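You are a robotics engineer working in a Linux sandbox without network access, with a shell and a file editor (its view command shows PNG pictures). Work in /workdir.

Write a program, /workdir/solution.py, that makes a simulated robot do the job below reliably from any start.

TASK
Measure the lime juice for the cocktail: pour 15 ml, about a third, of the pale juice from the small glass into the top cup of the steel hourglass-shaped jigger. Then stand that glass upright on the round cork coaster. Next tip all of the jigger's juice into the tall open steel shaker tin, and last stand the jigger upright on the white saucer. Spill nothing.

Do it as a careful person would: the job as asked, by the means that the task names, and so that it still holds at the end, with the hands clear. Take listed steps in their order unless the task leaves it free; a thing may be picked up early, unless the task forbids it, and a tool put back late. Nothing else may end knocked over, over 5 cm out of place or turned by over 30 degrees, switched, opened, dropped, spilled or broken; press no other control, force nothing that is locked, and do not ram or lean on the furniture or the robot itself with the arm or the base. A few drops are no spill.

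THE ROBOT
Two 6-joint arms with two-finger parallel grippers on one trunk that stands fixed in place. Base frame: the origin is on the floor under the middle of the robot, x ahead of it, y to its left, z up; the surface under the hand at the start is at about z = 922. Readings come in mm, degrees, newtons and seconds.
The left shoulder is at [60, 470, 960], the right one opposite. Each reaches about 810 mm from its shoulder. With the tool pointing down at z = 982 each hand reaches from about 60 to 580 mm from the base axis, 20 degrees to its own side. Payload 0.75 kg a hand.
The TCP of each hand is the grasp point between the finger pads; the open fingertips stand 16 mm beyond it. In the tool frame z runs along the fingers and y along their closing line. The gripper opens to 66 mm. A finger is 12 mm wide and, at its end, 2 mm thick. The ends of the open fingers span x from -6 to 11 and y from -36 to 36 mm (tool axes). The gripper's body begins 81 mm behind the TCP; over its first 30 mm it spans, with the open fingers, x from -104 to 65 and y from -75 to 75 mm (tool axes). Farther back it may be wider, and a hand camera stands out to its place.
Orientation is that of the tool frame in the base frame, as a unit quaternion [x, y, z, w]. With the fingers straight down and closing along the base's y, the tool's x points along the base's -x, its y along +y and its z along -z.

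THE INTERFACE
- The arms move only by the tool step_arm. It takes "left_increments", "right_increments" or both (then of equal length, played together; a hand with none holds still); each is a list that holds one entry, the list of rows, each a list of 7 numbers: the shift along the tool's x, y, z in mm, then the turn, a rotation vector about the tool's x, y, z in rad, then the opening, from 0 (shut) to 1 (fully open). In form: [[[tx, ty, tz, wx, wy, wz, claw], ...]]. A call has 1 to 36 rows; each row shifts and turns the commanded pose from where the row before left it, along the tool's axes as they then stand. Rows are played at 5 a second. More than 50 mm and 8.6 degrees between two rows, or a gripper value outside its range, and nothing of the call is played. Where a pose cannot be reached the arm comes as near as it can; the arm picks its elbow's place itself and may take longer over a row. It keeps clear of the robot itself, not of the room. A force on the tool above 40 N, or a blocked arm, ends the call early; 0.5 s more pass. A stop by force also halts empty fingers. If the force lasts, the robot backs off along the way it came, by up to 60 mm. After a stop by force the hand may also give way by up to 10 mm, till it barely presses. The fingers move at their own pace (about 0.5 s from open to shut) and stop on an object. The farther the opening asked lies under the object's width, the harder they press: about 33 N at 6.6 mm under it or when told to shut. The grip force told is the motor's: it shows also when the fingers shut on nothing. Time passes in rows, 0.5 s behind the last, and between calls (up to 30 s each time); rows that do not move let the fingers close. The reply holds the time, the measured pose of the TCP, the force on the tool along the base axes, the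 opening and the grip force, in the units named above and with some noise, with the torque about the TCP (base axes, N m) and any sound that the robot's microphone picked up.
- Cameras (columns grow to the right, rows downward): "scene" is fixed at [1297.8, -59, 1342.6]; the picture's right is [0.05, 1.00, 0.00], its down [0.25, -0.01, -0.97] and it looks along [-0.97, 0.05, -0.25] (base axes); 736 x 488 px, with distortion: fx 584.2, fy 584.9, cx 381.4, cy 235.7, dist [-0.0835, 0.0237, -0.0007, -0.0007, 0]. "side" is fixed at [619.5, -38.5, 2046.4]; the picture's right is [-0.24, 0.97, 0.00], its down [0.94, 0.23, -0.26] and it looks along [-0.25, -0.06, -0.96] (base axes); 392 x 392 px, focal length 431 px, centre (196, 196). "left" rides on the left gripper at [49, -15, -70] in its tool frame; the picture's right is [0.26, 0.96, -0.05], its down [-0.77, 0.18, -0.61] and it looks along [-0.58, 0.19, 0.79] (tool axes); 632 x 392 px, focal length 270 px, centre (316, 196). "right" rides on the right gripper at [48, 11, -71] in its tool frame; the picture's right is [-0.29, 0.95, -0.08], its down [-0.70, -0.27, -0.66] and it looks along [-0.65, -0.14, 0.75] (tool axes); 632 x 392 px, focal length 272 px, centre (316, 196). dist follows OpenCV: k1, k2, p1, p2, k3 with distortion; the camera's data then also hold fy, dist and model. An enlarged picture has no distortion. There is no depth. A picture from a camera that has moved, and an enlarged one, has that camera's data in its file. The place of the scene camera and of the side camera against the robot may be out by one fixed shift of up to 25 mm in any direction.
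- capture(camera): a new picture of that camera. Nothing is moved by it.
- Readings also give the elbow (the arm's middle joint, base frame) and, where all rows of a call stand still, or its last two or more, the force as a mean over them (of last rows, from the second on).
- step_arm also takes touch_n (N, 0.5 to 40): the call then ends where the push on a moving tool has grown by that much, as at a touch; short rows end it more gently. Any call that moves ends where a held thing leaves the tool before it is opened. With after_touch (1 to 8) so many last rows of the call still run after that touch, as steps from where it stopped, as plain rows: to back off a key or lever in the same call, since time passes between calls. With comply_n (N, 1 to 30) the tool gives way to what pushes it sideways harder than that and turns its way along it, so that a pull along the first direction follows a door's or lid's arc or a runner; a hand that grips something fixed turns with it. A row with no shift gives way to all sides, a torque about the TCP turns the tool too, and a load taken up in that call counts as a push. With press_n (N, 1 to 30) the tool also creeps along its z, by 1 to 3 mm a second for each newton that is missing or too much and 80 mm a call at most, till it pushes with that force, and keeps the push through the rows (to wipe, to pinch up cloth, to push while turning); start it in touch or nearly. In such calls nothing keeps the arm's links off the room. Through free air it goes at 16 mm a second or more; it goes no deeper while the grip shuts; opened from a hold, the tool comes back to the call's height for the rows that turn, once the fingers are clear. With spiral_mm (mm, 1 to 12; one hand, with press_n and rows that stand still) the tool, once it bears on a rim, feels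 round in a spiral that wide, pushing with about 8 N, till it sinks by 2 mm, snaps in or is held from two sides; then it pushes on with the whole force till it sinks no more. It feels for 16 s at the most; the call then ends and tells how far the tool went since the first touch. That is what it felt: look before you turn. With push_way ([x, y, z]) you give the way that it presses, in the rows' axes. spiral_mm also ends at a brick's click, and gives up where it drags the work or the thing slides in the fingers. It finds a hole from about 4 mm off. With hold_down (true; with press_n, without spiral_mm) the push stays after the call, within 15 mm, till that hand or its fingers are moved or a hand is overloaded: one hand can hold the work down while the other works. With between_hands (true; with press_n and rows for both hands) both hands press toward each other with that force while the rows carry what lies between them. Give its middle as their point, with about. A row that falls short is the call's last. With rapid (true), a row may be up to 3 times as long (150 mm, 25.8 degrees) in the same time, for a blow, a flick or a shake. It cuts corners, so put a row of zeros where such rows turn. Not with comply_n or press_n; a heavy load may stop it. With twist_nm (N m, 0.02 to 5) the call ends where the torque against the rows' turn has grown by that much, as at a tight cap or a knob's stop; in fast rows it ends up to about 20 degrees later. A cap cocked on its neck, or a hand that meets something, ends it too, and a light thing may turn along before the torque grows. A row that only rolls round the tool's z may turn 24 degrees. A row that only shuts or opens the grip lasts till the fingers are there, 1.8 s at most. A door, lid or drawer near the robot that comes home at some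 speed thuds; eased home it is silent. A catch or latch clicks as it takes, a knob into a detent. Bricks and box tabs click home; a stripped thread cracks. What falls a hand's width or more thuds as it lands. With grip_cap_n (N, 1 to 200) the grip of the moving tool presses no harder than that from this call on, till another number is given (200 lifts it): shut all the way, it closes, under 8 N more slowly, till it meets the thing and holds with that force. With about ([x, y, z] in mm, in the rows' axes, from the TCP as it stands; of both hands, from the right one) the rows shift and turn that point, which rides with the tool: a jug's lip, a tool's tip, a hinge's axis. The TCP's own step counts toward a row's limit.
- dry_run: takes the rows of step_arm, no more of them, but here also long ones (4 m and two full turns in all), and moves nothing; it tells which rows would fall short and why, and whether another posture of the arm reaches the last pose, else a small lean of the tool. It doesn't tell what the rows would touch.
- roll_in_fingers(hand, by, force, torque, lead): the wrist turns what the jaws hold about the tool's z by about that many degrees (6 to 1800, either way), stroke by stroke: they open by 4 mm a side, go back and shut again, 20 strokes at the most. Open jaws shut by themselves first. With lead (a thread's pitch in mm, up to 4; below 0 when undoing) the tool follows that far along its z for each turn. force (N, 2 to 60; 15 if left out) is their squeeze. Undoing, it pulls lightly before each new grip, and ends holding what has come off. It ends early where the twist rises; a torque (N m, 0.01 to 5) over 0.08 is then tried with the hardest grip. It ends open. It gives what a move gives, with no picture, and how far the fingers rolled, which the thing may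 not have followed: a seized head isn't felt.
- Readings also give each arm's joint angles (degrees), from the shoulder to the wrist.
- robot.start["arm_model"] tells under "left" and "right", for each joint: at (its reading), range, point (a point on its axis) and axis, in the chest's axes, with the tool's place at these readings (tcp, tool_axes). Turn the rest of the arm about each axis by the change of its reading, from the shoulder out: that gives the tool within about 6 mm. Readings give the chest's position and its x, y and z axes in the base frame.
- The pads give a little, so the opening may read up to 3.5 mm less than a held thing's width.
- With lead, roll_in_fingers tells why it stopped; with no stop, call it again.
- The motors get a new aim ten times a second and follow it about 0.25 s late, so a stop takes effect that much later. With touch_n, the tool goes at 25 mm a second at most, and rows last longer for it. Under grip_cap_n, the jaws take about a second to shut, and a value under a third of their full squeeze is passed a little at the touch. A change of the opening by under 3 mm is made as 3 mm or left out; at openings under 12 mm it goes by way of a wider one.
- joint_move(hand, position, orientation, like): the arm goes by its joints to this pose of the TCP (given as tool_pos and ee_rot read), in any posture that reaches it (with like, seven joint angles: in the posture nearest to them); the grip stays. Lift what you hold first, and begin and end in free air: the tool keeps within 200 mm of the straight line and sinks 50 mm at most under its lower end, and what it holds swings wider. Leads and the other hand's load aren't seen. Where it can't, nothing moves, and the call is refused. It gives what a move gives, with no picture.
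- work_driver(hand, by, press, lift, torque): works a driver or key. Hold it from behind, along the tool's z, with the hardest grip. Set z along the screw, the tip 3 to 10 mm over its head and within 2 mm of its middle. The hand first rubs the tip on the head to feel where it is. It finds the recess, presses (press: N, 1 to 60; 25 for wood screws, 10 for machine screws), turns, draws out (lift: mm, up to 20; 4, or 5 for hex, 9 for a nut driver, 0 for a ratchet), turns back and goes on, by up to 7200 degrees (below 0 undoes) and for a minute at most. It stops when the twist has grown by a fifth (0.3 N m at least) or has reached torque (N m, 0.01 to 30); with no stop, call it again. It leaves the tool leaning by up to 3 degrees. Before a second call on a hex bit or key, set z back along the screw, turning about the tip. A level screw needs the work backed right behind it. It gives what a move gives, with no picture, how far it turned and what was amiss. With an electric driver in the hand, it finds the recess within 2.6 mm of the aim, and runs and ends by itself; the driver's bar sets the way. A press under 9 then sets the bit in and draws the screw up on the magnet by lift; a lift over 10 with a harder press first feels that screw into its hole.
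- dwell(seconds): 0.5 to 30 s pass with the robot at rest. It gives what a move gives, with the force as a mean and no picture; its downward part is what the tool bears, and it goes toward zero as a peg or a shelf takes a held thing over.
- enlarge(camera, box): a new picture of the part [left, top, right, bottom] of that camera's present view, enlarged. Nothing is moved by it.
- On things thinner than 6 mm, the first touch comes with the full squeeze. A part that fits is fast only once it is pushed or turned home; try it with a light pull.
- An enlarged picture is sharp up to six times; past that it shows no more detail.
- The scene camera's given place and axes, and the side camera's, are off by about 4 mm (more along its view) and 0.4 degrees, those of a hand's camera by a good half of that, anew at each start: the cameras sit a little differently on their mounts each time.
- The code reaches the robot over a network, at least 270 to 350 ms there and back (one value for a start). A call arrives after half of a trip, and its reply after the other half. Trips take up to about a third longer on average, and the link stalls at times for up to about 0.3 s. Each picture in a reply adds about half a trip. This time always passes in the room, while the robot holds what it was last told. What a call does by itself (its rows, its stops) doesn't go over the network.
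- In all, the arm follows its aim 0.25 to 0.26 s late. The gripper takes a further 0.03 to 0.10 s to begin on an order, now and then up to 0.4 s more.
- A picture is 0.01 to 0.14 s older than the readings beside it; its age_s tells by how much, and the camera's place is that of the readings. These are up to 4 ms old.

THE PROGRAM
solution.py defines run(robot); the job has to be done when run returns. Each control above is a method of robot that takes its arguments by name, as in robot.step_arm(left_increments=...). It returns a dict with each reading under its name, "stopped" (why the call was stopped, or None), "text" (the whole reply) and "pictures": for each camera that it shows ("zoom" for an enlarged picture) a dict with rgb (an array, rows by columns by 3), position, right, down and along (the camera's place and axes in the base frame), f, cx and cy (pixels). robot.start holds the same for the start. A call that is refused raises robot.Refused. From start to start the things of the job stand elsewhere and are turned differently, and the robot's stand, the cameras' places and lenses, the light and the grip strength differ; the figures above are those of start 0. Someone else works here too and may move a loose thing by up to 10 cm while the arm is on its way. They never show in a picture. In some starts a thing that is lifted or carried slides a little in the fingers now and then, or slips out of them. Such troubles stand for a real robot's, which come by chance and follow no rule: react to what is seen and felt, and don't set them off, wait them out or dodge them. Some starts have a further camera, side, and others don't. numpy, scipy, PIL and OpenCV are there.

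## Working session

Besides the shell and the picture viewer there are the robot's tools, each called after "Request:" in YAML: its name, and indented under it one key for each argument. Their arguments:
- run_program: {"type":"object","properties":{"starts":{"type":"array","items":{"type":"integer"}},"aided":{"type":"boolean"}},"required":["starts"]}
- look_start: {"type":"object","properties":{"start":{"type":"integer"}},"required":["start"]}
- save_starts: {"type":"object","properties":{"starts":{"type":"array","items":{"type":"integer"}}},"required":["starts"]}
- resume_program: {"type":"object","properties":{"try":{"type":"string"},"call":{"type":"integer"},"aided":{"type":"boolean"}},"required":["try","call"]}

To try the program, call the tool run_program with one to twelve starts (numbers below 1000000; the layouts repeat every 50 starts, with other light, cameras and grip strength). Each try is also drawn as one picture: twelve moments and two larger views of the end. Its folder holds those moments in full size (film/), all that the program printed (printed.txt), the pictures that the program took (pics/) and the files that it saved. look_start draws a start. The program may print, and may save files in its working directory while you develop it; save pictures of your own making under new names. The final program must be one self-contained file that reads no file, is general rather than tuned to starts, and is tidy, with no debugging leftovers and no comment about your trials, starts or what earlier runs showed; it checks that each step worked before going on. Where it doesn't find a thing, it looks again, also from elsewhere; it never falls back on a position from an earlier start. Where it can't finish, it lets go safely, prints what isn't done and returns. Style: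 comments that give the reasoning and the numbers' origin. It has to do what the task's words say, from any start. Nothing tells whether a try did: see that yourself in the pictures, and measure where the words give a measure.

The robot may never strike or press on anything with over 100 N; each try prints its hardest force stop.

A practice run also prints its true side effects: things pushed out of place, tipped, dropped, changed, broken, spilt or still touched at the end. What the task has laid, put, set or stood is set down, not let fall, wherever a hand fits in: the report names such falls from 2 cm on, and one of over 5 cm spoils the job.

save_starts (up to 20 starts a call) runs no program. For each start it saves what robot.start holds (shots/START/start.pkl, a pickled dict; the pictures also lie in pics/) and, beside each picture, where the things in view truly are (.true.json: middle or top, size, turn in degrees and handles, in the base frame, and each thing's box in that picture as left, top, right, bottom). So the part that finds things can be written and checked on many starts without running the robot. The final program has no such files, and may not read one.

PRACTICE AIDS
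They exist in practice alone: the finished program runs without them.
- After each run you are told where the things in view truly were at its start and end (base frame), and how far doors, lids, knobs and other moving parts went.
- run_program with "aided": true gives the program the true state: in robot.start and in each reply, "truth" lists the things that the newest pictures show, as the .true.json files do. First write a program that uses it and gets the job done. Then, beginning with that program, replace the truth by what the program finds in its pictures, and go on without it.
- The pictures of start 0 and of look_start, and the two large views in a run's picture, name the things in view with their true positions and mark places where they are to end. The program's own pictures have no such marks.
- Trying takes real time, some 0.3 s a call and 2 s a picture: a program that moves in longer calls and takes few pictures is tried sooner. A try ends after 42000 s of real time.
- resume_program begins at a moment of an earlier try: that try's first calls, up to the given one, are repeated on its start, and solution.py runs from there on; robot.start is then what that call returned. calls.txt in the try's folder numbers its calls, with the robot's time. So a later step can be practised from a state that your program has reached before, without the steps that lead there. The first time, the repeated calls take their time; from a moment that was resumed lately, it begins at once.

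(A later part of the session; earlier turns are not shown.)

Request:
run_program:
  starts: [83,84,85,86,88,89]

```text
start 83: the program ran to its end; ended at 569 s after 296 calls; force stops 0; side effects: none; picture: runs/044_start83/film.png
truly, at the start (base frame, mm): lime juice glass middle [380.0, -240.0, 962.0], turned 140.0 degrees; jigger middle [459.0, -249.0, 987.0], turned -142.0 degrees; coaster top [368.0, -26.0, 932.0], turned 76.0 degrees; shaker tin middle [530.0, -327.0, 1009.0], turned -7.0 degrees; salt saucer top [722.0, -195.0, 933.0], turned 127.0 degrees; orange liqueur bottle middle [433.0, -424.0, 1035.0], turned 144.0 degrees; lime middle [342.0, 522.0, 950.0], turned 125.0 degrees; lime wheel middle [412.0, 432.0, 944.0], turned 118.0 degrees; lime middle [325.0, 601.0, 950.0], turned -165.0 degrees; garnish board middle [302.0, 316.0, 950.0], turned 95.0 degrees; egg middle [354.0, 303.0, 962.0], turned -43.0 degrees; salt cup middle [454.0, 530.0, 952.0], turned 80.0 degrees; lime wheel middle [470.0, 435.0, 944.0], turned 93.0 degrees; terracotta dish middle [424.0, 270.0, 962.0], turned 93.0 degrees; cutting board middle [469.0, 340.0, 934.0], turned 94.0 degrees; lime half middle [535.0, 439.0, 957.0], turned 133.0 degrees
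truly, at the end (base frame, mm): lime juice glass middle [369.0, -27.0, 968.0], turned 168.0 degrees; jigger middle [719.0, -197.0, 994.0], turned -125.0 degrees; coaster top [368.0, -26.0, 932.0], turned 76.0 degrees; shaker tin middle [530.0, -327.0, 1009.0], turned -7.0 degrees; salt saucer top [722.0, -195.0, 933.0], turned 127.0 degrees; saucer middle [722.0, -195.0, 936.0], turned 127.0 degrees; shaker cap middle [584.0, -19.0, 1012.0], turned 100.0 degrees; shaker strainer top middle [584.0, -20.0, 964.0], turned 102.0 degrees; mezcal bottle middle [589.0, -468.0, 1101.0], turned 136.0 degrees; lime middle [342.0, 522.0, 950.0], turned 125.0 degrees; orange liqueur bottle middle [433.0, -424.0, 1035.0], turned 144.0 degrees; martini glass middle [607.0, 141.0, 1009.0], turned -70.0 degrees; coaster middle [368.0, -26.0, 929.0], turned 76.0 degrees; lime middle [325.0, 601.0, 950.0], turned -165.0 degrees; garnish board middle [302.0, 316.0, 950.0], turned 95.0 degrees; lime wheel middle [412.0, 432.0, 944.0], turned 118.0 degrees
Trying again: the glass has been moved.
Trying again: the jigger is not where it was.
Trying again: the coaster has been moved.
Trying again: the jigger has been moved.
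Trying again: the tin has been moved.
Trying again: the saucer has been moved.
Giving up: row 5 steps farther than a row can; nothing moved.
Done, with 15.1 ml.

start 84: the program ran to its end; ended at 477 s after 217 calls; force stops 0; side effects: lime glass tipped; spilled 49 ml or g; lime glass was dropped, not set down; something was spilt; picture: runs/044_start84/film.png
truly, at the start (base frame, mm): lime juice glass middle [398.0, 127.0, 951.0], turned -48.0 degrees; jigger middle [402.0, 208.0, 976.0], turned -180.0 degrees; coaster top [449.0, 367.0, 921.0], turned 89.0 degrees; shaker tin middle [519.0, 183.0, 998.0], turned -97.0 degrees; salt saucer top [718.0, 130.0, 922.0], turned 45.0 degrees; ice cube middle [467.0, -573.0, 1004.0], turned 146.0 degrees; ice cube middle [453.0, -616.0, 1004.0], turned -167.0 degrees; ice cube middle [466.0, -577.0, 980.0], turned 113.0 degrees; ice cube middle [511.0, -563.0, 1004.0], turned 68.0 degrees; ice cube middle [456.0, -619.0, 980.0], turned -146.0 degrees; ice cube middle [470.0, -576.0, 956.0], turned 148.0 degrees; ice cube middle [497.0, -606.0, 1004.0], turned 161.0 degrees; ice cube middle [507.0, -564.0, 980.0], turned 93.0 degrees; ice cube middle [457.0, -615.0, 956.0], turned -172.0 degrees; bottle cap middle [484.0, 453.0, 927.0], turned 118.0 degrees; ice cube middle [497.0, -606.0, 980.0], turned 127.0 degrees
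truly, at the end (base frame, mm): lime juice glass middle [443.0, 112.0, 945.0], turned -73.0 degrees; jigger middle [402.0, 208.0, 976.0], turned -180.0 degrees; coaster top [449.0, 367.0, 921.0], turned 89.0 degrees; shaker tin middle [519.0, 183.0, 998.0], turned -97.0 degrees; salt saucer top [718.0, 130.0, 922.0], turned 45.0 degrees; ice cube middle [467.0, -573.0, 1004.0], turned 146.0 degrees; ice cube middle [453.0, -616.0, 1004.0], turned -167.0 degrees; ice cube middle [466.0, -577.0, 980.0], turned 113.0 degrees; ice cube middle [511.0, -563.0, 1004.0], turned 68.0 degrees; ice cube middle [456.0, -619.0, 980.0], turned -146.0 degrees; ice cube middle [497.0, -606.0, 1004.0], turned 161.0 degrees; ice cube middle [470.0, -576.0, 956.0], turned 148.0 degrees; ice cube middle [484.0, -649.0, 1004.0], turned -117.0 degrees; ice cube middle [507.0, -564.0, 980.0], turned 93.0 degrees; ice cube middle [457.0, -615.0, 956.0], turned -172.0 degrees; ice cube middle [497.0, -606.0, 980.0], turned 127.0 degrees
Trying again: the glass has been moved.
Trying again: the left arm was stopped: stopped in row 9 (left hand): the held thing left the tool; the commanded pose is now the measured one.
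Trying again: the glass is not where it was.
Trying again: the glass is not where it was.
Trying again: the glass is not where it was.
Trying again: the glass is not where it was.
Trying again: the glass is not to be seen.
Trying again: the glass is not where it was.
Trying again: the glass is not where it was.
Giving up: the glass is not where it was.
Not done: measure 15 ml (the jigger got 0); stand the glass on the coaster; tip the jigger into the tin; stand the jigger on the saucer.

start 85: the program ran to its end; ended at 532 s after 253 calls; force stops 0; side effects: none; picture: runs/044_start85/film.png
truly, at the start (base frame, mm): lime juice glass middle [388.0, -57.0, 948.0], turned -174.0 degrees; jigger middle [400.0, 53.0, 973.0], turned 134.0 degrees; coaster top [465.0, 186.0, 918.0], turned 41.0 degrees; shaker tin middle [607.0, -159.0, 995.0], turned 116.0 degrees; salt saucer top [641.0, 50.0, 918.0], turned 98.0 degrees; ice cube middle [393.0, -629.0, 1001.0], turned 145.0 degrees; ice cube middle [437.0, -620.0, 1001.0], turned 67.0 degrees; ice cube middle [392.0, -632.0, 977.0], turned 112.0 degrees; ice cube middle [378.0, -672.0, 1001.0], turned -168.0 degrees; ice cube middle [433.0, -621.0, 977.0], turned 92.0 degrees; ice cube middle [422.0, -663.0, 1001.0], turned 160.0 degrees; ice cube middle [395.0, -632.0, 953.0], turned 147.0 degrees; ice cube middle [381.0, -674.0, 977.0], turned -147.0 degrees; ice cube middle [422.0, -663.0, 977.0], turned 126.0 degrees; ice cube middle [467.0, -654.0, 1001.0], turned 6.0 degrees; ice bucket middle [422.0, -663.0, 967.0], turned 131.0 degrees
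truly, at the end (base frame, mm): lime juice glass middle [477.0, 79.0, 948.0], turned 116.0 degrees; jigger middle [400.0, 54.0, 973.0], turned 136.0 degrees; coaster top [465.0, 186.0, 918.0], turned 41.0 degrees; shaker tin middle [607.0, -159.0, 995.0], turned 116.0 degrees; salt saucer top [641.0, 50.0, 918.0], turned 98.0 degrees; ice cube middle [393.0, -629.0, 1001.0], turned 145.0 degrees; ice cube middle [437.0, -620.0, 1001.0], turned 67.0 degrees; ice cube middle [378.0, -672.0, 1001.0], turned -168.0 degrees; ice cube middle [392.0, -632.0, 977.0], turned 112.0 degrees; ice cube middle [422.0, -663.0, 1001.0], turned 160.0 degrees; ice cube middle [433.0, -621.0, 977.0], turned 92.0 degrees; ice cube middle [381.0, -674.0, 977.0], turned -147.0 degrees; ice cube middle [395.0, -632.0, 953.0], turned 147.0 degrees; ice cube middle [422.0, -663.0, 977.0], turned 126.0 degrees; ice cube middle [467.0, -654.0, 1001.0], turned 6.0 degrees; ice cube middle [408.0, -705.0, 1001.0], turned -118.0 degrees
Trying again: the glass has been moved.
Trying again: the jigger has been moved.
Trying again: the left arm has no free way.
Trying again: the left arm has no free way.
Trying again: the left arm has no free way.
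Trying again: the left arm has no free way.
Trying again: the left arm has no free way.
Trying again: the left arm has no free way.
Trying again: the left arm has no free way.
Giving up: the coaster is not where it was.
Not done: stand the glass on the coaster; tip the jigger into the tin; stand the jigger on the saucer.

start 86: the program ran to its end; ended at 404 s after 170 calls; force stops 0; side effects: jigger is still touched; picture: runs/044_start86/film.png
truly, at the start (base frame, mm): lime juice glass middle [337.0, -190.0, 947.0], turned 21.0 degrees; jigger middle [408.0, -76.0, 972.0], turned -169.0 degrees; coaster top [356.0, 47.0, 916.0], turned 23.0 degrees; shaker tin middle [448.0, -177.0, 994.0], turned 73.0 degrees; salt saucer top [621.0, -113.0, 917.0], turned -27.0 degrees; bottle pourer middle [469.0, -424.0, 1283.0], turned 132.0 degrees; orange liqueur bottle middle [365.0, -366.0, 1020.0], turned 152.0 degrees; mezcal bottle middle [469.0, -424.0, 1086.0], turned 132.0 degrees; garnish board middle [373.0, 436.0, 934.0], turned 93.0 degrees; egg middle [423.0, 422.0, 946.0], turned -39.0 degrees; lime middle [383.0, 637.0, 934.0], turned 120.0 degrees; terracotta dish middle [493.0, 386.0, 946.0], turned 91.0 degrees; lime wheel middle [488.0, 548.0, 929.0], turned 116.0 degrees; martini glass middle [473.0, 246.0, 993.0], turned 59.0 degrees; cutting board middle [541.0, 454.0, 919.0], turned 92.0 degrees; lime middle [373.0, 717.0, 934.0], turned -170.0 degrees
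truly, at the end (base frame, mm): lime juice glass middle [356.0, 50.0, 952.0], turned 29.0 degrees; jigger middle [414.0, -78.0, 972.0], turned -168.0 degrees; coaster top [356.0, 48.0, 916.0], turned 23.0 degrees; shaker tin middle [448.0, -177.0, 994.0], turned 73.0 degrees; salt saucer top [621.0, -113.0, 917.0], turned -27.0 degrees; shaker cap middle [580.0, 85.0, 996.0], turned 30.0 degrees; shaker strainer top middle [578.0, 85.0, 948.0], turned 32.0 degrees; coaster middle [356.0, 48.0, 913.0], turned 23.0 degrees; saucer middle [621.0, -113.0, 921.0], turned -27.0 degrees; martini glass middle [606.0, 215.0, 993.0], turned -97.0 degrees; martini glass middle [473.0, 246.0, 993.0], turned 59.0 degrees; bottle cap middle [369.0, 196.0, 922.0], turned 72.0 degrees; garnish board middle [373.0, 436.0, 934.0], turned 93.0 degrees; egg middle [423.0, 422.0, 946.0], turned -39.0 degrees; orange liqueur bottle middle [365.0, -366.0, 1020.0], turned 152.0 degrees; lime middle [383.0, 637.0, 934.0], turned 120.0 degrees
no side
Trying again: the glass has been moved.
Trying again: the jigger has been moved.
Trying again: the coaster is not where it was.
Trying again: the jigger has been moved.
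Trying again: the jigger is not to be seen.
Trying again: row 1 steps farther than a row can; nothing moved.
Trying again: row 1 steps farther than a row can; nothing moved.
Trying again: row 1 steps farther than a row can; nothing moved.
Trying again: row 1 steps farther than a row can; nothing moved.
Trying again: row 1 steps farther than a row can; nothing moved.
Trying again: row 1 steps farther than a row can; nothing moved.
Trying again: row 1 steps farther than a row can; nothing moved.
Giving up: row 1 steps farther than a row can; nothing moved.
Not done: tip the jigger into the tin; stand the jigger on the saucer.

start 88: the program ran to its end; ended at 514 s after 239 calls; force stops 0; side effects: none; picture: runs/044_start88/film.png
truly, at the start (base frame, mm): lime juice glass middle [368.0, -168.0, 961.0], turned 10.0 degrees; jigger middle [465.0, -122.0, 986.0], turned -137.0 degrees; coaster top [437.0, 75.0, 931.0], turned -5.0 degrees; shaker tin middle [536.0, -281.0, 1008.0], turned -145.0 degrees; salt saucer top [664.0, -116.0, 931.0], turned 73.0 degrees; mezcal bottle middle [478.0, -429.0, 1100.0], turned -164.0 degrees; bottle pourer middle [478.0, -429.0, 1298.0], turned -164.0 degrees; orange liqueur bottle middle [377.0, -327.0, 1034.0], turned 64.0 degrees; garnish board middle [411.0, 414.0, 948.0], turned 86.0 degrees; egg middle [459.0, 394.0, 961.0], turned -50.0 degrees; lime wheel middle [538.0, 512.0, 943.0], turned 109.0 degrees; terracotta dish middle [524.0, 350.0, 961.0], turned 84.0 degrees; lime middle [500.0, 619.0, 948.0], turned 114.0 degrees; martini glass middle [527.0, 238.0, 1008.0], turned 59.0 degrees; cutting board middle [580.0, 412.0, 933.0], turned 85.0 degrees; lime wheel middle [596.0,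 505.0, 943.0], turned 84.0 degrees
truly, at the end (base frame, mm): lime juice glass middle [438.0, 75.0, 967.0], turned 39.0 degrees; jigger middle [671.0, -112.0, 992.0], turned -146.0 degrees; coaster top [437.0, 75.0, 931.0], turned -5.0 degrees; shaker tin middle [536.0, -281.0, 1008.0], turned -145.0 degrees; salt saucer top [664.0, -116.0, 931.0], turned 73.0 degrees; bottle pourer middle [478.0, -429.0, 1298.0], turned -164.0 degrees; mezcal bottle middle [478.0, -429.0, 1100.0], turned -164.0 degrees; orange liqueur bottle middle [377.0, -327.0, 1034.0], turned 64.0 degrees; garnish board middle [411.0, 414.0, 948.0], turned 86.0 degrees; egg middle [459.0, 394.0, 961.0], turned -50.0 degrees; terracotta dish middle [524.0, 350.0, 961.0], turned 84.0 degrees; lime middle [500.0, 619.0, 948.0], turned 114.0 degrees; ice cube middle [318.0, -816.0, 1014.0], turned 126.0 degrees; lime wheel middle [538.0, 512.0, 943.0], turned 109.0 degrees; ice cube middle [363.0, -812.0, 1014.0], turned 79.0 degrees; martini glass middle [527.0, 238.0, 1008.0], turned 59.0 degrees
no side
Trying again: the glass has been moved.
Trying again: the jigger has been moved.
Trying again: the coaster is not where it was.
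Trying again: the jigger has been moved.
Trying again: the tin has been moved.
Trying again: the saucer has been moved.
Done, with 15.1 ml.

start 89: the program ran to its end; ended at 600 s after 295 calls; force stops 0; side effects: none; picture: runs/044_start89/film.png
truly, at the start (base frame, mm): 
truly, at the end (base frame, mm): 
Trying again: the glass has been moved.
Trying again: the jigger has been moved.
Trying again: the coaster has been moved.
Trying again: the jigger has been moved.
Trying again: the jigger has slid in the fingers.
Trying again: the tin has been moved.
Trying again: the saucer has been moved.
Done, with 15.8 ml.
```

```bash
cd /workdir; ls; wc -l parts/*; cat parts/00_head.py parts/30_arm.py
```

```text
blob.py
build.py
crop.py
dev.py
e1.py
e2.py
e3.py
e4.py
ed.py
fake_move.py
gz.sh
halfside.py
log.txt
mkexp.py
mkexp2.py
mkexp3.py
mkexp4.py
mont.py
noside.py
o1
o2
parts
pics
plan_all.sh
raw.py
runs
shots
sm.sh
sol_037.py
sol_039.py
solution.py
src
start0
t1.py
t10.py
t11.py
t12.py
t13.py
t14.py
t15.py
t16.py
t17.py
t18.py
t19.py
t2.py
t20.py
t21.py
t22.py
t23.py
t24.py
t25.py
t26.py
t27.py
t28.py
t29.py
t3.py
t30.py
t31.py
t32.py
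t33.py
t34.py
t35.py
t36.py
t37.py
t38.py
t39.py
t4.py
t40.py
t41.py
t5.py
t6.py
t7.py
t8.py
t9.py
tab.py
tab2.py
util.py
wet.py
x1.py
x2.py
   20 parts/00_head.py
   50 parts/01_debug.py
  210 parts/10_geometry.py
  235 parts/20_vision.py
  122 parts/25_survey.py
  263 parts/30_arm.py
  294 parts/40_plan.py
   94 parts/42_juice.py
  216 parts/45_counter.py
  364 parts/60_job.py
 1868 total
"""Measure 15 ml of lime juice in the jigger and tip it into the shaker tin.

All things on the counter are turned shapes, so they are found by laying their outlines on the
edges in the pictures. The same fit corrects the cameras' places and the arms' joint readings.
One hand takes a vessel from the side and tips it by a roll of the wrist. The juice is dosed in a
short dash that is reckoned from its level in the glass, and the jigger is then read as a check.

Lengths are in mm, volumes in ml and angles in degrees, but rotation vectors are in rad.
"""
from collections import namedtuple
from contextlib import contextmanager, suppress
from copy import copy

import cv2
import numpy as np
from scipy.ndimage import distance_transform_edt
from scipy.optimize import least_squares
from scipy.sparse.csgraph import dijkstra
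from scipy.spatial.transform import Rotation


# ---------------------------------------------------------------------------------------------
# The arms
# ---------------------------------------------------------------------------------------------

# From robot.start["arm_model"]. The upper arm is cranked: 300 mm up and 60 mm ahead.
UPPER_ARM, CRANK, FOREARM, HAND = 305.9, 11.31, 300.0, 199.7
FULL_OPENING = 66.0
# Reading less command for each joint while it turns down (first row) and up (second row), as
# friction holds it back. Each long move updates these.
LAGS = np.array([[0.12, 1.7, 0.38, 0.25, 0.3, 0.2], [-0.15, -0.7, -0.35, -0.2, 0, -0.25]])
# How far the readings may be out: six joints in degrees, then the shoulder's place in mm.
ERROR_SIZES = np.array([1, 1.2, 1.2, 2, 2.5, 2, 12, 12, 12])
# Speeds in mm and degrees a second. At CARRYING, a stop within 0.2 s tilts the juice by 3 degrees.
TRAVELLING, CARRYING, CREEPING = (170, 36), (100, 25), (40, 12)


class Trouble(Exception):
    """A step did not work out; unseen is the thing that was not found, if that is why."""

    def __init__(self, text, unseen=None):
        super().__init__(text)
        self.unseen = unseen


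class BadHold(Trouble):
    """The arm can't go on with the hold that it has."""


def links(shoulder, q):
    """Elbow, wrist and tool frame at the joint angles q."""
    waist, upper, lower, roll, bend, twist = np.moveaxis(q, -1, 0)
    elbow = shoulder + UPPER_ARM * (about(Z, waist) @ about(Y, upper + CRANK))[..., 2]
    axes = about(Z, waist) @ about(Y, upper + lower)
    wrist = elbow + FOREARM * axes[..., 2]
    axes = axes @ about(Z, roll) @ about(Y, bend) @ about(Z, twist)
    return elbow, wrist, Frame(wrist + HAND * axes[..., 2], axes)


def joint_angles(shoulder, tool):
    """The inverse of links, with the elbow up. Beyond its reach the arm comes out straight."""
    x, y, z = np.moveaxis(tool(-HAND * Z) - shoulder, -1, 0)
    out, span = np.hypot(x, y), np.sqrt(x * x + y * y + z * z)
    cosine = (UPPER_ARM ** 2 + span ** 2 - FOREARM ** 2) / (2 * UPPER_ARM * span)
    upper = np.arctan2(out, z) - np.arccos(np.clip(cosine, -1, 1))
    lower = np.arctan2(out - UPPER_ARM * np.sin(upper), z - UPPER_ARM * np.cos(upper))
    waist, upper, lower = np.degrees([np.arctan2(y, x), upper, lower])
    hand = (about(Z, waist) @ about(Y, lower)).swapaxes(-1, -2) @ tool.R
    wrist = np.degrees([np.arctan2(hand[..., 1, 2], hand[..., 0, 2]),
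                        np.arccos(np.clip(hand[..., 2, 2], -1, 1)),
                        np.arctan2(hand[..., 2, 1], -hand[..., 2, 0])])
    return np.stack([waist, upper - CRANK, lower - upper + CRANK, *wrist], -1)


def sag(q):
    """How far gravity draws the joints from their commands: only the shoulder gives much."""
    return np.array([0, 2 * np.sin(np.radians(q[1] + CRANK)), 0, 0, 0, 0])


def hand_balls(opening, camera_y):
    """Balls (x, y, z, radius) that cover the hand, in tool axes. The fingers come first."""
    w = opening / 2
    finger = [(x, w + y, z, r) for xs, y, z, r in [((-1, 6), 1.5, 14, 3), ((-4, 7), 4, 4, 4.5),
                                                   ((-7, 7), 7, -8, 7), ((-9, 8), 10, -22, 9),
                                                   ((-13, 13), 14, -38, 11), ((-14, 14), 17, -60, 14)]
              for x in xs]
    body = [(0, y, -90, 20) for y in (-60, -30, 0, 30, 60)]  # the fingers' rail
    body += [(52, camera_y, -80, 14), (30, camera_y, -88, 10), (-12, 0, -120, 36),
             (-62, 0, -120, 28), (-94, 0, -113, 28), (-8, 0, -165, 36)]
    return np.vstack([finger, np.multiply(finger, (1, -1, 1, 1)), body])


FINGER_BALLS, HAND_BALLS = 24, 36
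# How far behind the wrist, how far aside, and radius: its motors, then a flat plate.
FOREARM_BALLS = np.array([(0, 0, 38), (45, 0, 36), (90, 0, 34), (130, 0, 34)]
                         + [(back, aside, 21) for back in range(165, 310, 35) for aside in (-21, 21)])


class Arm:
    """One arm. Its methods take and give true joint angles: the readings with errors removed."""

    def __init__(self, robot, side):
        self.robot, self.side, self.reply = robot, side, robot.start
        self.stated_shoulder = np.array([60, 470 if side == "left" else -470, 960.0])
        self.errors, self.sightings = np.zeros(9), []
        self.lags, self.senses = LAGS.copy(), np.zeros(6, int)
        self.command = self.readings - (0, 0.46, 0, 0, 0, 0)  # the shoulder's sag at rest
        self.opening = FULL_OPENING
        self.mount = self.stated_tool(self.readings).inverse() @ stated_camera(
            robot.start["pictures"][side])
        self.load = self.grip = None  # the thing that is held, and its frame in tool axes

    @property
    def readings(self):
        """Joint angles from the tool's pose, which is read more finely than they are."""
        axes = Rotation.from_quat(self.reply[self.side + "_ee_rot"]).as_matrix()
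        return joint_angles(self.stated_shoulder, Frame(self.reply[self.side + "_tool_pos"], axes))

    @property
    def width(self):
        return self.reply[self.side + "_width"]

    @property
    def joints(self):
        return self.readings + self.errors[:6]

    @property
    def shoulder(self):
        return self.stated_shoulder + self.errors[6:]

    @property
    def tool(self):
        return links(self.shoulder, self.joints)[2]

    def stated_tool(self, q):
        return links(self.stated_shoulder, q)[2]

    def solve(self, tool):
        return joint_angles(self.shoulder, tool)

    def balls(self, q, opening):
        """Centres and radii of balls that cover the hand, the forearm and the elbow."""
        elbow, wrist, tool = links(self.shoulder, q[..., None, :])
        hand = hand_balls(opening, self.mount.p[1])
        back, aside, radii = FOREARM_BALLS.T[..., None]
        forearm = wrist + back * unit(elbow - wrist) + aside * about(Z, q[..., :1])[..., 1]
        return np.concatenate([tool(hand[:, :3]), forearm], -2), np.r_[hand[:, 3], radii[:, 0]]

    def calibrate(self, readings, camera, depth):
        """Learn the errors from where the hand camera was seen to be, by things at that depth.

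        They change a little with the posture (2 mm, 0.4 degrees), so the last sighting leads.
        """
        self.sightings.append((readings, camera, depth * Z))

        def misfit(sizes):
            errors, parts = sizes * ERROR_SIZES, [sizes]
            for q, seen, point in self.sightings:
                told = links(self.stated_shoulder + errors[6:], q + errors[:6])[2] @ self.mount
                parts.append(np.r_[(told(point) - seen(point)) / 2,
                                   np.degrees(rotation_vector(told.R @ seen.R.T)) / 0.4])
            parts[-1] *= (8, 8, 8, 3, 3, 3)
            return np.concatenate(parts)

        self.errors = least_squares(misfit, self.errors / ERROR_SIZES).x * ERROR_SIZES
        LOG("  errors", self.errors, "last misfit", misfit(self.errors / ERROR_SIZES)[-6:] / (4, 4, 4, 7.5, 7.5, 7.5))  #D

    def command_for(self, q, senses=None):
        """The command that brings the joints to q as they turn in these senses, or rests there."""
        lags = self.lags.mean(0) if senses is None else self.lags[senses, range(6)]
        return q - self.errors[:6] - sag(q) - lags

    def resting(self, rows):
        """Commands to stay put. A shoulder that is left straining may later slip by 5 mm."""
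        commands = np.tile(self.command, (rows, 1))
        commands[:, 1] = self.command_for(self.joints)[1]
        return commands

    def play(self, commands, retries=10):
        """Send joint commands, one for each row of step_arm."""
        tools = self.stated_tool(np.vstack([self.command, commands]))
        back = tools.R[:-1].swapaxes(1, 2)
        rows = np.c_[Frame(ORIGIN, back)(np.diff(tools.p, axis=0)),
                     rotation_vector(back @ tools.R[1:]),
                     np.full(len(back), self.opening / FULL_OPENING)]
        self.reply = self.robot.step_arm(**{self.side + "_increments": [rows.round(6).tolist()]})
        stopped, force = self.reply["stopped"], self.reply[self.side + "_contact_force"]
        self.command = self.readings - sag(self.joints) if stopped else commands[-1]
        self.carry_along()
        LOGMOVE(self, len(rows))  #D
        # A stretched arm reads its shoulder's friction as a level force of up to 40 N: no touch.
        friction = self.joints[2] < 55 and abs(force[2]) < 15
        if stopped and "force" in stopped and friction and retries:
            self.play(commands[length(commands - self.command).argmin():], retries - 1)
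        elif stopped:
            raise Trouble(f"the {self.side} arm was stopped: {stopped}")

    def carry_along(self):
        if self.load:
            self.load.place(self.tool @ self.grip)

    def set_opening(self, opening):
        self.opening = opening
        self.play(self.resting(4))  # the fingers need up to 1 s

    def roll(self, twists):
        """Turn only the last joint, to one angle for each row. Friction holds the others still."""
        senses = (np.diff(np.r_[self.joints[5], twists]) > 0).astype(int)
        commands = self.resting(1 + len(twists))
        commands[1:, 5] = twists - self.errors[5] - LAGS[senses, 5]
        # A row that does nothing else may roll by 24 degrees.
        self.play(np.vstack([np.linspace(a, b, int(abs(b[5] - a[5]) / 23) + 2)[1:]
                             for a, b in zip([self.command, *commands], commands)]))
        self.senses[5] = senses[-1]

    def lead(self, path, learn_from=2):
        """Play the joint path row by row, each joint's command ahead of it by its lag.

        Lags are learnt from turns of so many degrees: in a short one a joint may stick.
        """
        commands, last = [], self.joints
        telling = abs(path[-1] - last) > learn_from
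        for q in path:
            turning = abs(q - last) > 0.08  # readings come in tenths of a degree
            self.senses = np.where(turning, q > last, self.senses)
            last = np.where(turning, q, last)
            commands.append(self.command_for(q, self.senses))
        self.play(np.array(commands + commands[-1:]))
        self.lags[self.senses, range(6)] += 0.6 * telling * (self.joints - path[-1])
        self.lags = np.clip(self.lags, LAGS - 1.5, LAGS + 1.5)  # more than that is no friction

    def follow(self, path, speed):
        """Go along the joint path, starting and ending gently."""
        path = np.vstack([self.joints, path])
        tools = self.stated_tool(path)
        turns = np.degrees(length(rotation_vector(tools.R[1:] @ tools.R[:-1].swapaxes(1, 2))))
        seconds = np.max([length(np.diff(tools.p, axis=0)) / speed[0], turns / speed[1],
                          abs(np.diff(path, axis=0)).max(1) / (1.5 * speed[1])], 0)
        rows = np.r_[0, np.cumsum(5 * seconds + 1e-6)]
        calls = int(rows[-1] / 31) + 1
        share = rows[-1] / calls
        count = int(share) + 4
        pace = np.minimum(np.minimum(np.arange(count), np.arange(count)[::-1]) + 0.5, 3)
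        for call in range(calls):
            at = share * (call + np.cumsum(pace) / pace.sum())
            self.lead(np.transpose([np.interp(at, rows, angles) for angles in path.T]))

    def settle(self, q, within):
        """Close in on the joint angles till the TCP is within so many mm of its aim."""
        lags = self.lags.copy()
        for _ in range(7):
            miss = length(self.tool.p - links(self.shoulder, q)[2].p)
            if miss < within:
                break
            self.lead(np.linspace(self.joints, q, int(miss / 6) + 4)[1:], learn_from=0)
        self.lags = lags

    def line(self, goal, speed=CREEPING, within=None):
        """Move the tool straight to a frame."""
        start, shares = self.tool, np.linspace(0, 1, 12)[1:, None]
        path = self.solve(Frame(start.p + shares * (goal.p - start.p),
                                turned(shares * rotation_vector(goal.R @ start.R.T)) @ start.R))
        self.follow(path, speed)
        if within:
            self.settle(path[-1], within)

    def lower(self):
        """Let the load down till it stands, and stop pressing.

        Friction drowns the force, but the arm is soft (0.5 N a mm): it is enough to ask for 4 mm
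        at a time, and to notice that three such steps together have not brought it down.
        """
        start, heights = self.tool, []
        down = self.solve(Frame(start.p - 10 * Z, start.R)) - self.joints
        senses = np.where(abs(down) > 0.2, down > 0, self.senses)
        for depth in range(4, 41, 4):
            q = self.solve(Frame(start.p - depth * Z, start.R))
            self.play(np.linspace(self.command, self.command_for(q, senses), 3)[1:])
            heights.append(self.tool.p[2])
            if len(heights) > 3 and heights[-4] - heights[-1] < 3:
                break
        LOG("lower", np.array(heights) - start.p[2])  #D
        self.play(np.linspace(self.command, self.command_for(self.joints), 3))
```

```bash
cd /workdir; cat parts/40_plan.py
```

```text
# ---------------------------------------------------------------------------------------------
# Planning
# ---------------------------------------------------------------------------------------------

# How a vessel may be held: the fingers' pitch below level, the height, and its width there. The
# glass is taken round its belly, the jigger at its waist or, to reach past things, by its rim.
Hold = namedtuple("Hold", "pitch height width")
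HOLDS = {"glass": [Hold(pitch, 36, 58) for pitch in (22, 26, 30, 35, 42, 50, 60, 70, 80, 90, 105)],
         "jigger": [Hold(pitch, 74, 17) for pitch in (10, 16, 22, 28, 34, 40)]
         + [Hold(pitch, 116, 43) for pitch in (10, 18, 24, 30, 36, 42, 50)]}
# A vessel waits poised at a tilt that spills nothing, and is tipped as far as its last tilt by a
# roll of the wrist alone. At the aim tilt it runs hardest; its lip is then inset from the near rim
# of what it fills and at a height over it.
Pour = namedtuple("Pour", "poised aim last insets heights")
STAND_OFF = 85  # the open hand looks at a vessel from this far back before it closes in
LOW = 24  # a vessel that slips from this height lands upright, still between the fingers
SEAT = 6  # the coaster's top and the saucer's well lie this high
REST = np.array([0.0, -30, 80, 0, 110, 0])  # drawn up, behind the counter's edge
IMPOSSIBLE = 1e4  # a strain above this is beyond some limit
RELAY = 5  # the strain that is worth setting a vessel down and taking it anew
Leg = namedtuple("Leg", "arm hold pours foot")


def strain(value, limit, easy):
    """0 where the value is easy, rising without bound toward its limit."""
    return 1 / np.clip((value - limit) / (easy - limit), 1e-9, 1) - 1


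def upright(places):
    """Frames from rows of x, y, z and heading."""
    return Frame(places[..., :3], about(Z, places[..., 3]))


def raised(frame, mm):
    return Frame(frame.p + mm * Z, frame.R)


def backed(tool, mm, slope=0):
    """The tool drawn back, so many degrees more steeply than along its own axis."""
    return Frame(tool(-mm * about(Y, slope)[..., 2]), tool.R)


def lifted(tool):
    """High enough to clear the saucer's rim, and a little nearer, to spare the arm's reach."""
    return Frame(tool.p + LOW * Z - (18, 18, 0) * tool.R[..., 2], tool.R)


def grip_of(hold):
    """The vessel's frame in tool axes."""
    return Frame(hold.height * Z, about(Y, 90 + hold.pitch)).inverse()


def pour_of(vessel):
    """How the vessel is poured. Of its insets and heights the first is the best."""
    if vessel.kind == "jigger":  # in one brisk stream, which lands some 30 mm ahead of the lip
        return Pour(18, 65, 104, (32, 26), (40, 50, 60, 72))
    # The glass's stream falls nearly straight, into a mouth of 44 mm. With its lip 13 mm over the
    # middle of that, its side would touch the rim.
    brim = brim_tilt(vessel.ml)
    return Pour(brim - 7, brim + 5, brim + 9, (21,), (19, 21, 23, 26, 30))


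def roll_for(tool, grip, tilt):
    """How far the tool must roll for the held vessel to have that tilt, to the same side."""
    axis, up = grip.R[:, 2], tool.R[..., 2, :]
    now = wrapped(bearing(axis) - bearing(up))
    cosine = ((np.cos(np.radians(tilt)) - axis[2] * up[..., 2])
              / np.maximum(length(axis[:2]) * length(up[..., :2]), 1e-9))
    return np.sign(now) * np.degrees(np.arccos(np.clip(cosine, -1, 1))) - now


class Planner:
    """Rates and chooses the moves of one arm: as it is, or as if it had a vessel in some hold."""

    def __init__(self, counter, arm, vessel=None, hold=None):
        self.arm, self.z, self.vessel = arm, counter.z, vessel or arm.load
        self.grip, self.width = (grip_of(hold), hold.width) if hold else (arm.grip, arm.width)
        self.things = [thing for thing in counter.things if thing is not self.vessel]
        self.known = np.array([thing.p[:2] for thing in counter.things if thing.kind in OF_THE_JOB])
        other = counter.other(arm)
        self.other = list(zip(*other.balls(other.joints, other.width)))[1::2]

    def strain(self, q, loaded, target=None):
        """How hard each posture is. The hand and its load may come close to the target."""
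        span = (UPPER_ARM + FOREARM) * np.cos(np.radians(q[..., 2] - CRANK) / 2)
        total = (strain(abs(q[..., 0]), 130, 110) + strain(q[..., 1], 68, 60)
                 + strain(q[..., 1], -80, -60) + strain(q[..., 2], 165, 150)
                 + strain(span, 603, 555)  # a stretched arm sags and can't correct
                 + strain(q[..., 4], 10, 24) + strain(q[..., 4], 122, 112)  # nor a straight wrist
                 + strain(abs(q[..., 3]), 170, 150) + strain(abs(q[..., 5]), 171, 160))
        possible = total < IMPOSSIBLE
        batches = np.array_split(q[possible], possible.sum() // 1000 + 1)  # to spare memory
        total[possible] += np.hstack([self.closeness(some, loaded, target) for some in batches])
        return total

    def closeness(self, q, loaded, target):
        centres, radii = self.arm.balls(q, self.width if loaded else FULL_OPENING)
        # The target is looked at from close by, so it needs less room than the usual 40 mm.
        room = np.where(np.arange(len(radii)) < FINGER_BALLS, 6, 25)
        heights = centres[..., 2] - radii - self.z
        if loaded:
            shape = self.vessel.shape
            z = np.linspace(18, shape.height - 18, 5)
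            held = links(self.arm.shoulder, q[:, None])[2] @ self.grip
            centres = np.concatenate([centres, held(z[:, None] * Z)], 1)
            radii, room = np.r_[radii, np.interp(z, shape.z, shape.r)], np.r_[room, [6] * 5]
        # Away from the job's things the counter holds others, up to 170 mm tall, that aren't sought.
        hand = centres[:, :HAND_BALLS]
        away = length(hand[:, ::3, None, :2] - self.known).min(2).repeat(3, 1)
        heights[:, :HAND_BALLS] -= np.clip(np.minimum(away - 170, hand[..., 0] - 200), 0, 175)
        gaps = np.ones(len(q))
        for thing in self.things:
            distances = (thing.distance(centres) - radii) / (room if thing is target else 40)
            gaps = np.minimum(gaps, distances.min(1))
        for centre, radius in self.other:
            distances = length(centres[:, ::2] - centre) - radii[::2] - radius
            gaps = np.minimum(gaps, distances.min(1) / 40 - 1)
        return strain(heights.min(1), 6, 28) + 2 * strain(gaps, 0.03, 1)

    def rate(self, paths, loaded, target=None):
        """The strain of each joint path: its worst, and no joint may jump."""
        jumps = abs(np.diff(paths, axis=-2)).max((-1, -2))
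        return self.strain(paths, loaded, target).max(-1) + strain(jumps, 60, 35)

    def holding(self, frames):
        """The joint angles that put the vessel at these frames."""
        return self.arm.solve(frames @ self.grip.inverse())

    def best_stand(self, foot, base=None):
        """The least strain of taking or leaving the vessel there, and its heading and slope."""
        ways = grid(np.arange(-180, 180, 4), (0, -25, 25, 50, 70))
        heading, slope = ways.T
        tools = Frame(foot, about(Z, heading)) @ self.grip.inverse()
        steps = [backed(tools, mm, slope) for mm in np.linspace(STAND_OFF, 0, 4)]
        places = np.stack([step.p for step in steps + [raised(tools, 12), lifted(tools)]], 1)
        paths = self.arm.solve(Frame(places, tools.R[:, None]))
        # From a steep slope the hand's camera sees less of the vessel.
        strains = (self.rate(paths, False, base) + abs(paths[:, -1, 3:]).sum(1) / 1000
                   + (slope / 45) ** 2)
        return strains.min(), *ways[strains.argmin()]

    def pour_paths(self, target, ways):
        """Joint paths from upright beside the target to poised (the 5th point) and on to the end.

        A way is the heading of the stream, the vessel's spin about its axis, inset and height.
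        """
        vessel, pour = self.vessel, pour_of(self.vessel)
        heading, spin, inset, height = ways.T[..., None]
        ahead = about(Z, heading)[..., 0]
        lip = Frame(target.axis_point(1) + height[..., None] * Z
                    + (inset[..., None] - target.size * target.shape.r[-1]) * ahead,
                    about(Z, heading) @ about(Y, pour.aim))
        to_foot = -vessel.size * np.array([vessel.shape.r[-1], 0, vessel.shape.height])
        aimed = lip @ Frame(to_foot, about(Z, spin)) @ self.grip.inverse()
        tilts = np.r_[[pour.poised] * 4, np.linspace(pour.poised, pour.last, 6)]
        axes = aimed.R @ about(Z, roll_for(aimed, self.grip, tilts))
        axis = axes @ self.grip.R[:, 2]
        righting = unit(np.cross(axis, Z)) * np.arccos(np.clip(axis[..., 2:], -1, 1))
        shares = np.r_[np.linspace(1, 0, 5), [0] * 5][:, None]
        paths = self.arm.solve(Frame(aimed.p + shares * (10 * Z - 35 * ahead),
                                     turned(shares * righting) @ axes))
        swerves = wrapped(bearing(axis[:, -1]) - bearing(axis[:, 6]))
        return paths, np.where(abs(np.degrees(length(righting)) - tilts).max(1) < 1, swerves, 180)

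    def best_pour(self, target):
        """The least strain of tipping the vessel into the target, and the way to do it."""
        pour = pour_of(self.vessel)
        spins = np.outer((1, -1), np.arange(40, 101, 10)).ravel()
        ways = grid(np.arange(-180, 180, 10), spins, pour.insets, pour.heights)
        paths, swerves = self.pour_paths(target, ways)
        # A stream that swerves or falls far may miss a narrow mouth, and it must miss the fingers.
        worse = ways[:, 3] - pour.heights[0] + pour.insets[0] - ways[:, 2]
        strains = (swerves ** 2 + 120 * worse) / target.shape.radius ** 2
        shape, fingers = self.vessel.shape, hand_balls(self.width, 0)[:FINGER_BALLS]
        lips = self.grip(about(Z, -ways[:, 1:2]) @ (shape.r[-1], 0, shape.height))
        strains += strain((length(lips - fingers[:, :3]) - fingers[:, 3]).min(1), 3, 26)
        strains[strains > 8] = np.inf
        strains[strains <= 8] += self.rate(paths[strains <= 8], True, target)
        return strains.min(), ways[strains.argmin()]

    def route(self, start, goal, low, high):
        """An easy joint path between two postures, or between two places of the held vessel.

        It leads through points that are scattered from low to high around the straight way.
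        """
        random, loaded = np.random.default_rng(0), self.vessel is not None

        def posture(points):
            return self.holding(upright(points)) if loaded else points

        found = []
        for count in (200, 900):
            nodes = start + np.clip(random.uniform(-0.2, 1.2, (count, 1)), 0, 1) * (goal - start)
            nodes += random.uniform(low, high, nodes.shape) * random.random((count, 1)) ** 0.7
            if loaded:  # half of them lie low, two of those right under the ends
                nodes[:2], nodes[:count // 2, 2] = (start, goal), self.z + LOW
            nodes = np.vstack([start, goal, nodes[self.strain(posture(nodes), loaded) < 6]])
            spans = length((nodes[:, None] - nodes) / np.subtract(high, low))
            linked = spans <= np.sort(spans)[:, :12].max(1)
            linked[:2] = True
            a, b = np.nonzero(np.triu(linked | linked.T, 1))
            points = np.linspace(nodes[a], nodes[b], 18, axis=1)
            paths = posture(points)
            strains = (self.strain(paths[:, 1:], loaded).mean(1)
                       + strain(abs(np.diff(paths, axis=1)).max((1, 2)), 50, 25)
                       + (2 * self.risk(points).mean(1) if loaded else 0))
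            costs = np.zeros_like(spans)
            costs[a, b] = np.where(strains < IMPOSSIBLE, 0.1 + spans[a, b] * (1 + 3 * strains), 0)
            total, towards = dijkstra(costs, False, 1, True)
            if np.isfinite(total[0]):
                stops = [0]
                while stops[-1] != 1:
                    stops.append(towards[stops[-1]])
                legs = np.linspace(nodes[stops[:-1]], nodes[stops[1:]], 50, axis=1)
                path = posture(np.vstack(legs))
                strains = self.strain(path[2:], loaded)
                found.append((strains.max(), path))
                if loaded: LOG("  via", *(nodes[stops] - (0, 0, self.z, 0)).round())  #D
                if strains.max() < 1 + strains[[0, -1]].max():
                    break
        worst, path = min(found, key=lambda pair: pair[0], default=(np.inf, None))
        LOG("route", self.arm.side, count, worst)  #D
        if worst > IMPOSSIBLE:
            raise BadHold(f"the {self.arm.side} arm has no free way")
        return path

    def risk(self, places):
        """The harm if the vessel slipped there: none while it is low and surely over the counter."""
        return (np.clip((places[..., 2] - self.z - LOW) / 20, 0, 1)
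                + np.clip((self.known[:, 0].min() - places[..., 0]) / 30, 0, 1))

    def viewpoints(self, point, distances, elevations, blockers=()):
        """Postures in which the hand camera looks at the point, the easiest first.

        blockers: centres and radii of balls that it has to see past, besides the things.
        """
        distance, elevation, heading, roll = grid(distances, elevations, np.arange(-180, 180, 15),
                                                  np.arange(-180, 180, 30)).T
        sight = about(Z, heading) @ about(Y, 90 + elevation) @ about(Z, roll)
        # The fingers fill the picture's lower part, so it looks 12 degrees over its own axis.
        cameras = Frame(point - distance[:, None] * sight[..., 2], sight @ about(X, -12))
        q = self.arm.solve(cameras @ self.arm.mount.inverse())
        strains = self.strain(q, False) + distance / 150 + abs(elevation - elevations[0]) / 30
        strains += abs(q - self.arm.joints).sum(1) / 1000
        q, strains, eyes = (v[strains < IMPOSSIBLE] for v in (q, strains, cameras.p))
        if not len(q):
            raise Trouble(f"the {self.arm.side} hand finds no place to look from")
        line = np.linspace(point, eyes, 16, axis=1)[:, 2:]
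        gaps = [thing.distance(line) for thing in self.things if thing.distance(point) > 40]
        gaps += [length(line - centre) - radius for centre, radius in zip(*blockers)]
        return q[np.argsort(strains + np.minimum(strain(np.min(gaps, (0, 2)), 0, 25), 10))]


def free_spots(counter, vessel, origin):
    """Free places for the vessel: where it stood, and between things, so surely on the counter."""
    feet = [thing.p for thing in counter.standing
            if thing.kind in OF_THE_JOB + ("shaker lid", "liqueur bottle")]
    feet = np.array([(x, y, counter.z) for x, y, _ in [origin] + feet])
    spots = []
    for spot in np.linspace(feet[:, None], feet, 7).reshape(-1, 3):
        if (all(length(spot - thing.p) > thing.shape.radius + vessel.shape.radius + 15
                for thing in counter.standing if thing is not vessel)
                and all(length(spot - other) > 35 for other in spots)):
            spots.append(spot)
    return spots


def next_leg(counter, vessel, target, base):
    """The first leg of the easiest way to pour into the target, if any, and end on the base.

    Where no one hold serves for all of it, the vessel is set down on the counter in between.
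    """
    holders = [(arm, hold) for arm in counter.arms.values() for hold in HOLDS[vessel.kind]]
    planners = [Planner(counter, arm, vessel, hold) for arm, hold in holders]
    firm = np.array([hold.height < 100 for _, hold in holders])  # a full cup can't be held so
    pours = np.array([planner.best_pour(target)[0] if target and is_firm else np.inf
                      for planner, is_firm in zip(planners, firm)])
    ends = [vessel.p, base.p + SEAT * Z]
    for feet in (ends, ends + free_spots(counter, vessel, vessel.p)):
        stands = np.array([[planner.best_stand(foot, base)[0] for foot in feet]
                           for planner in planners]) + ~firm[:, None]
        plain = stands[:, :, None] + stands[:, None]  # by holder, from foot and to foot
        main = plain + pours[:, None, None] if target else plain
        extra = (plain.min(0) + RELAY) * (1 - np.eye(len(feet)))
        totals = extra[0, :, None] + main.min(0) + extra[:, 1]
        if totals.min() < RELAY:
            break
    if totals.min() > IMPOSSIBLE:
        raise Trouble(f"no arm has room to handle the {vessel.kind}")
    i, j = np.unravel_index(totals.argmin(), totals.shape)
    k, foot = (plain[:, 0, i].argmin(), feet[i]) if i else (main[:, 0, j].argmin(), feet[j])
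    LOG("leg", vessel.kind, totals.min(), (int(i), int(j)), holders[k][0].side, holders[k][1], "take", stands[k, 0], "pour", pours[k], "put", stands[k, i or j], foot)  #D
    return Leg(*holders[k], pours=bool(target) and not i, foot=None if foot is ends[1] else foot)
```

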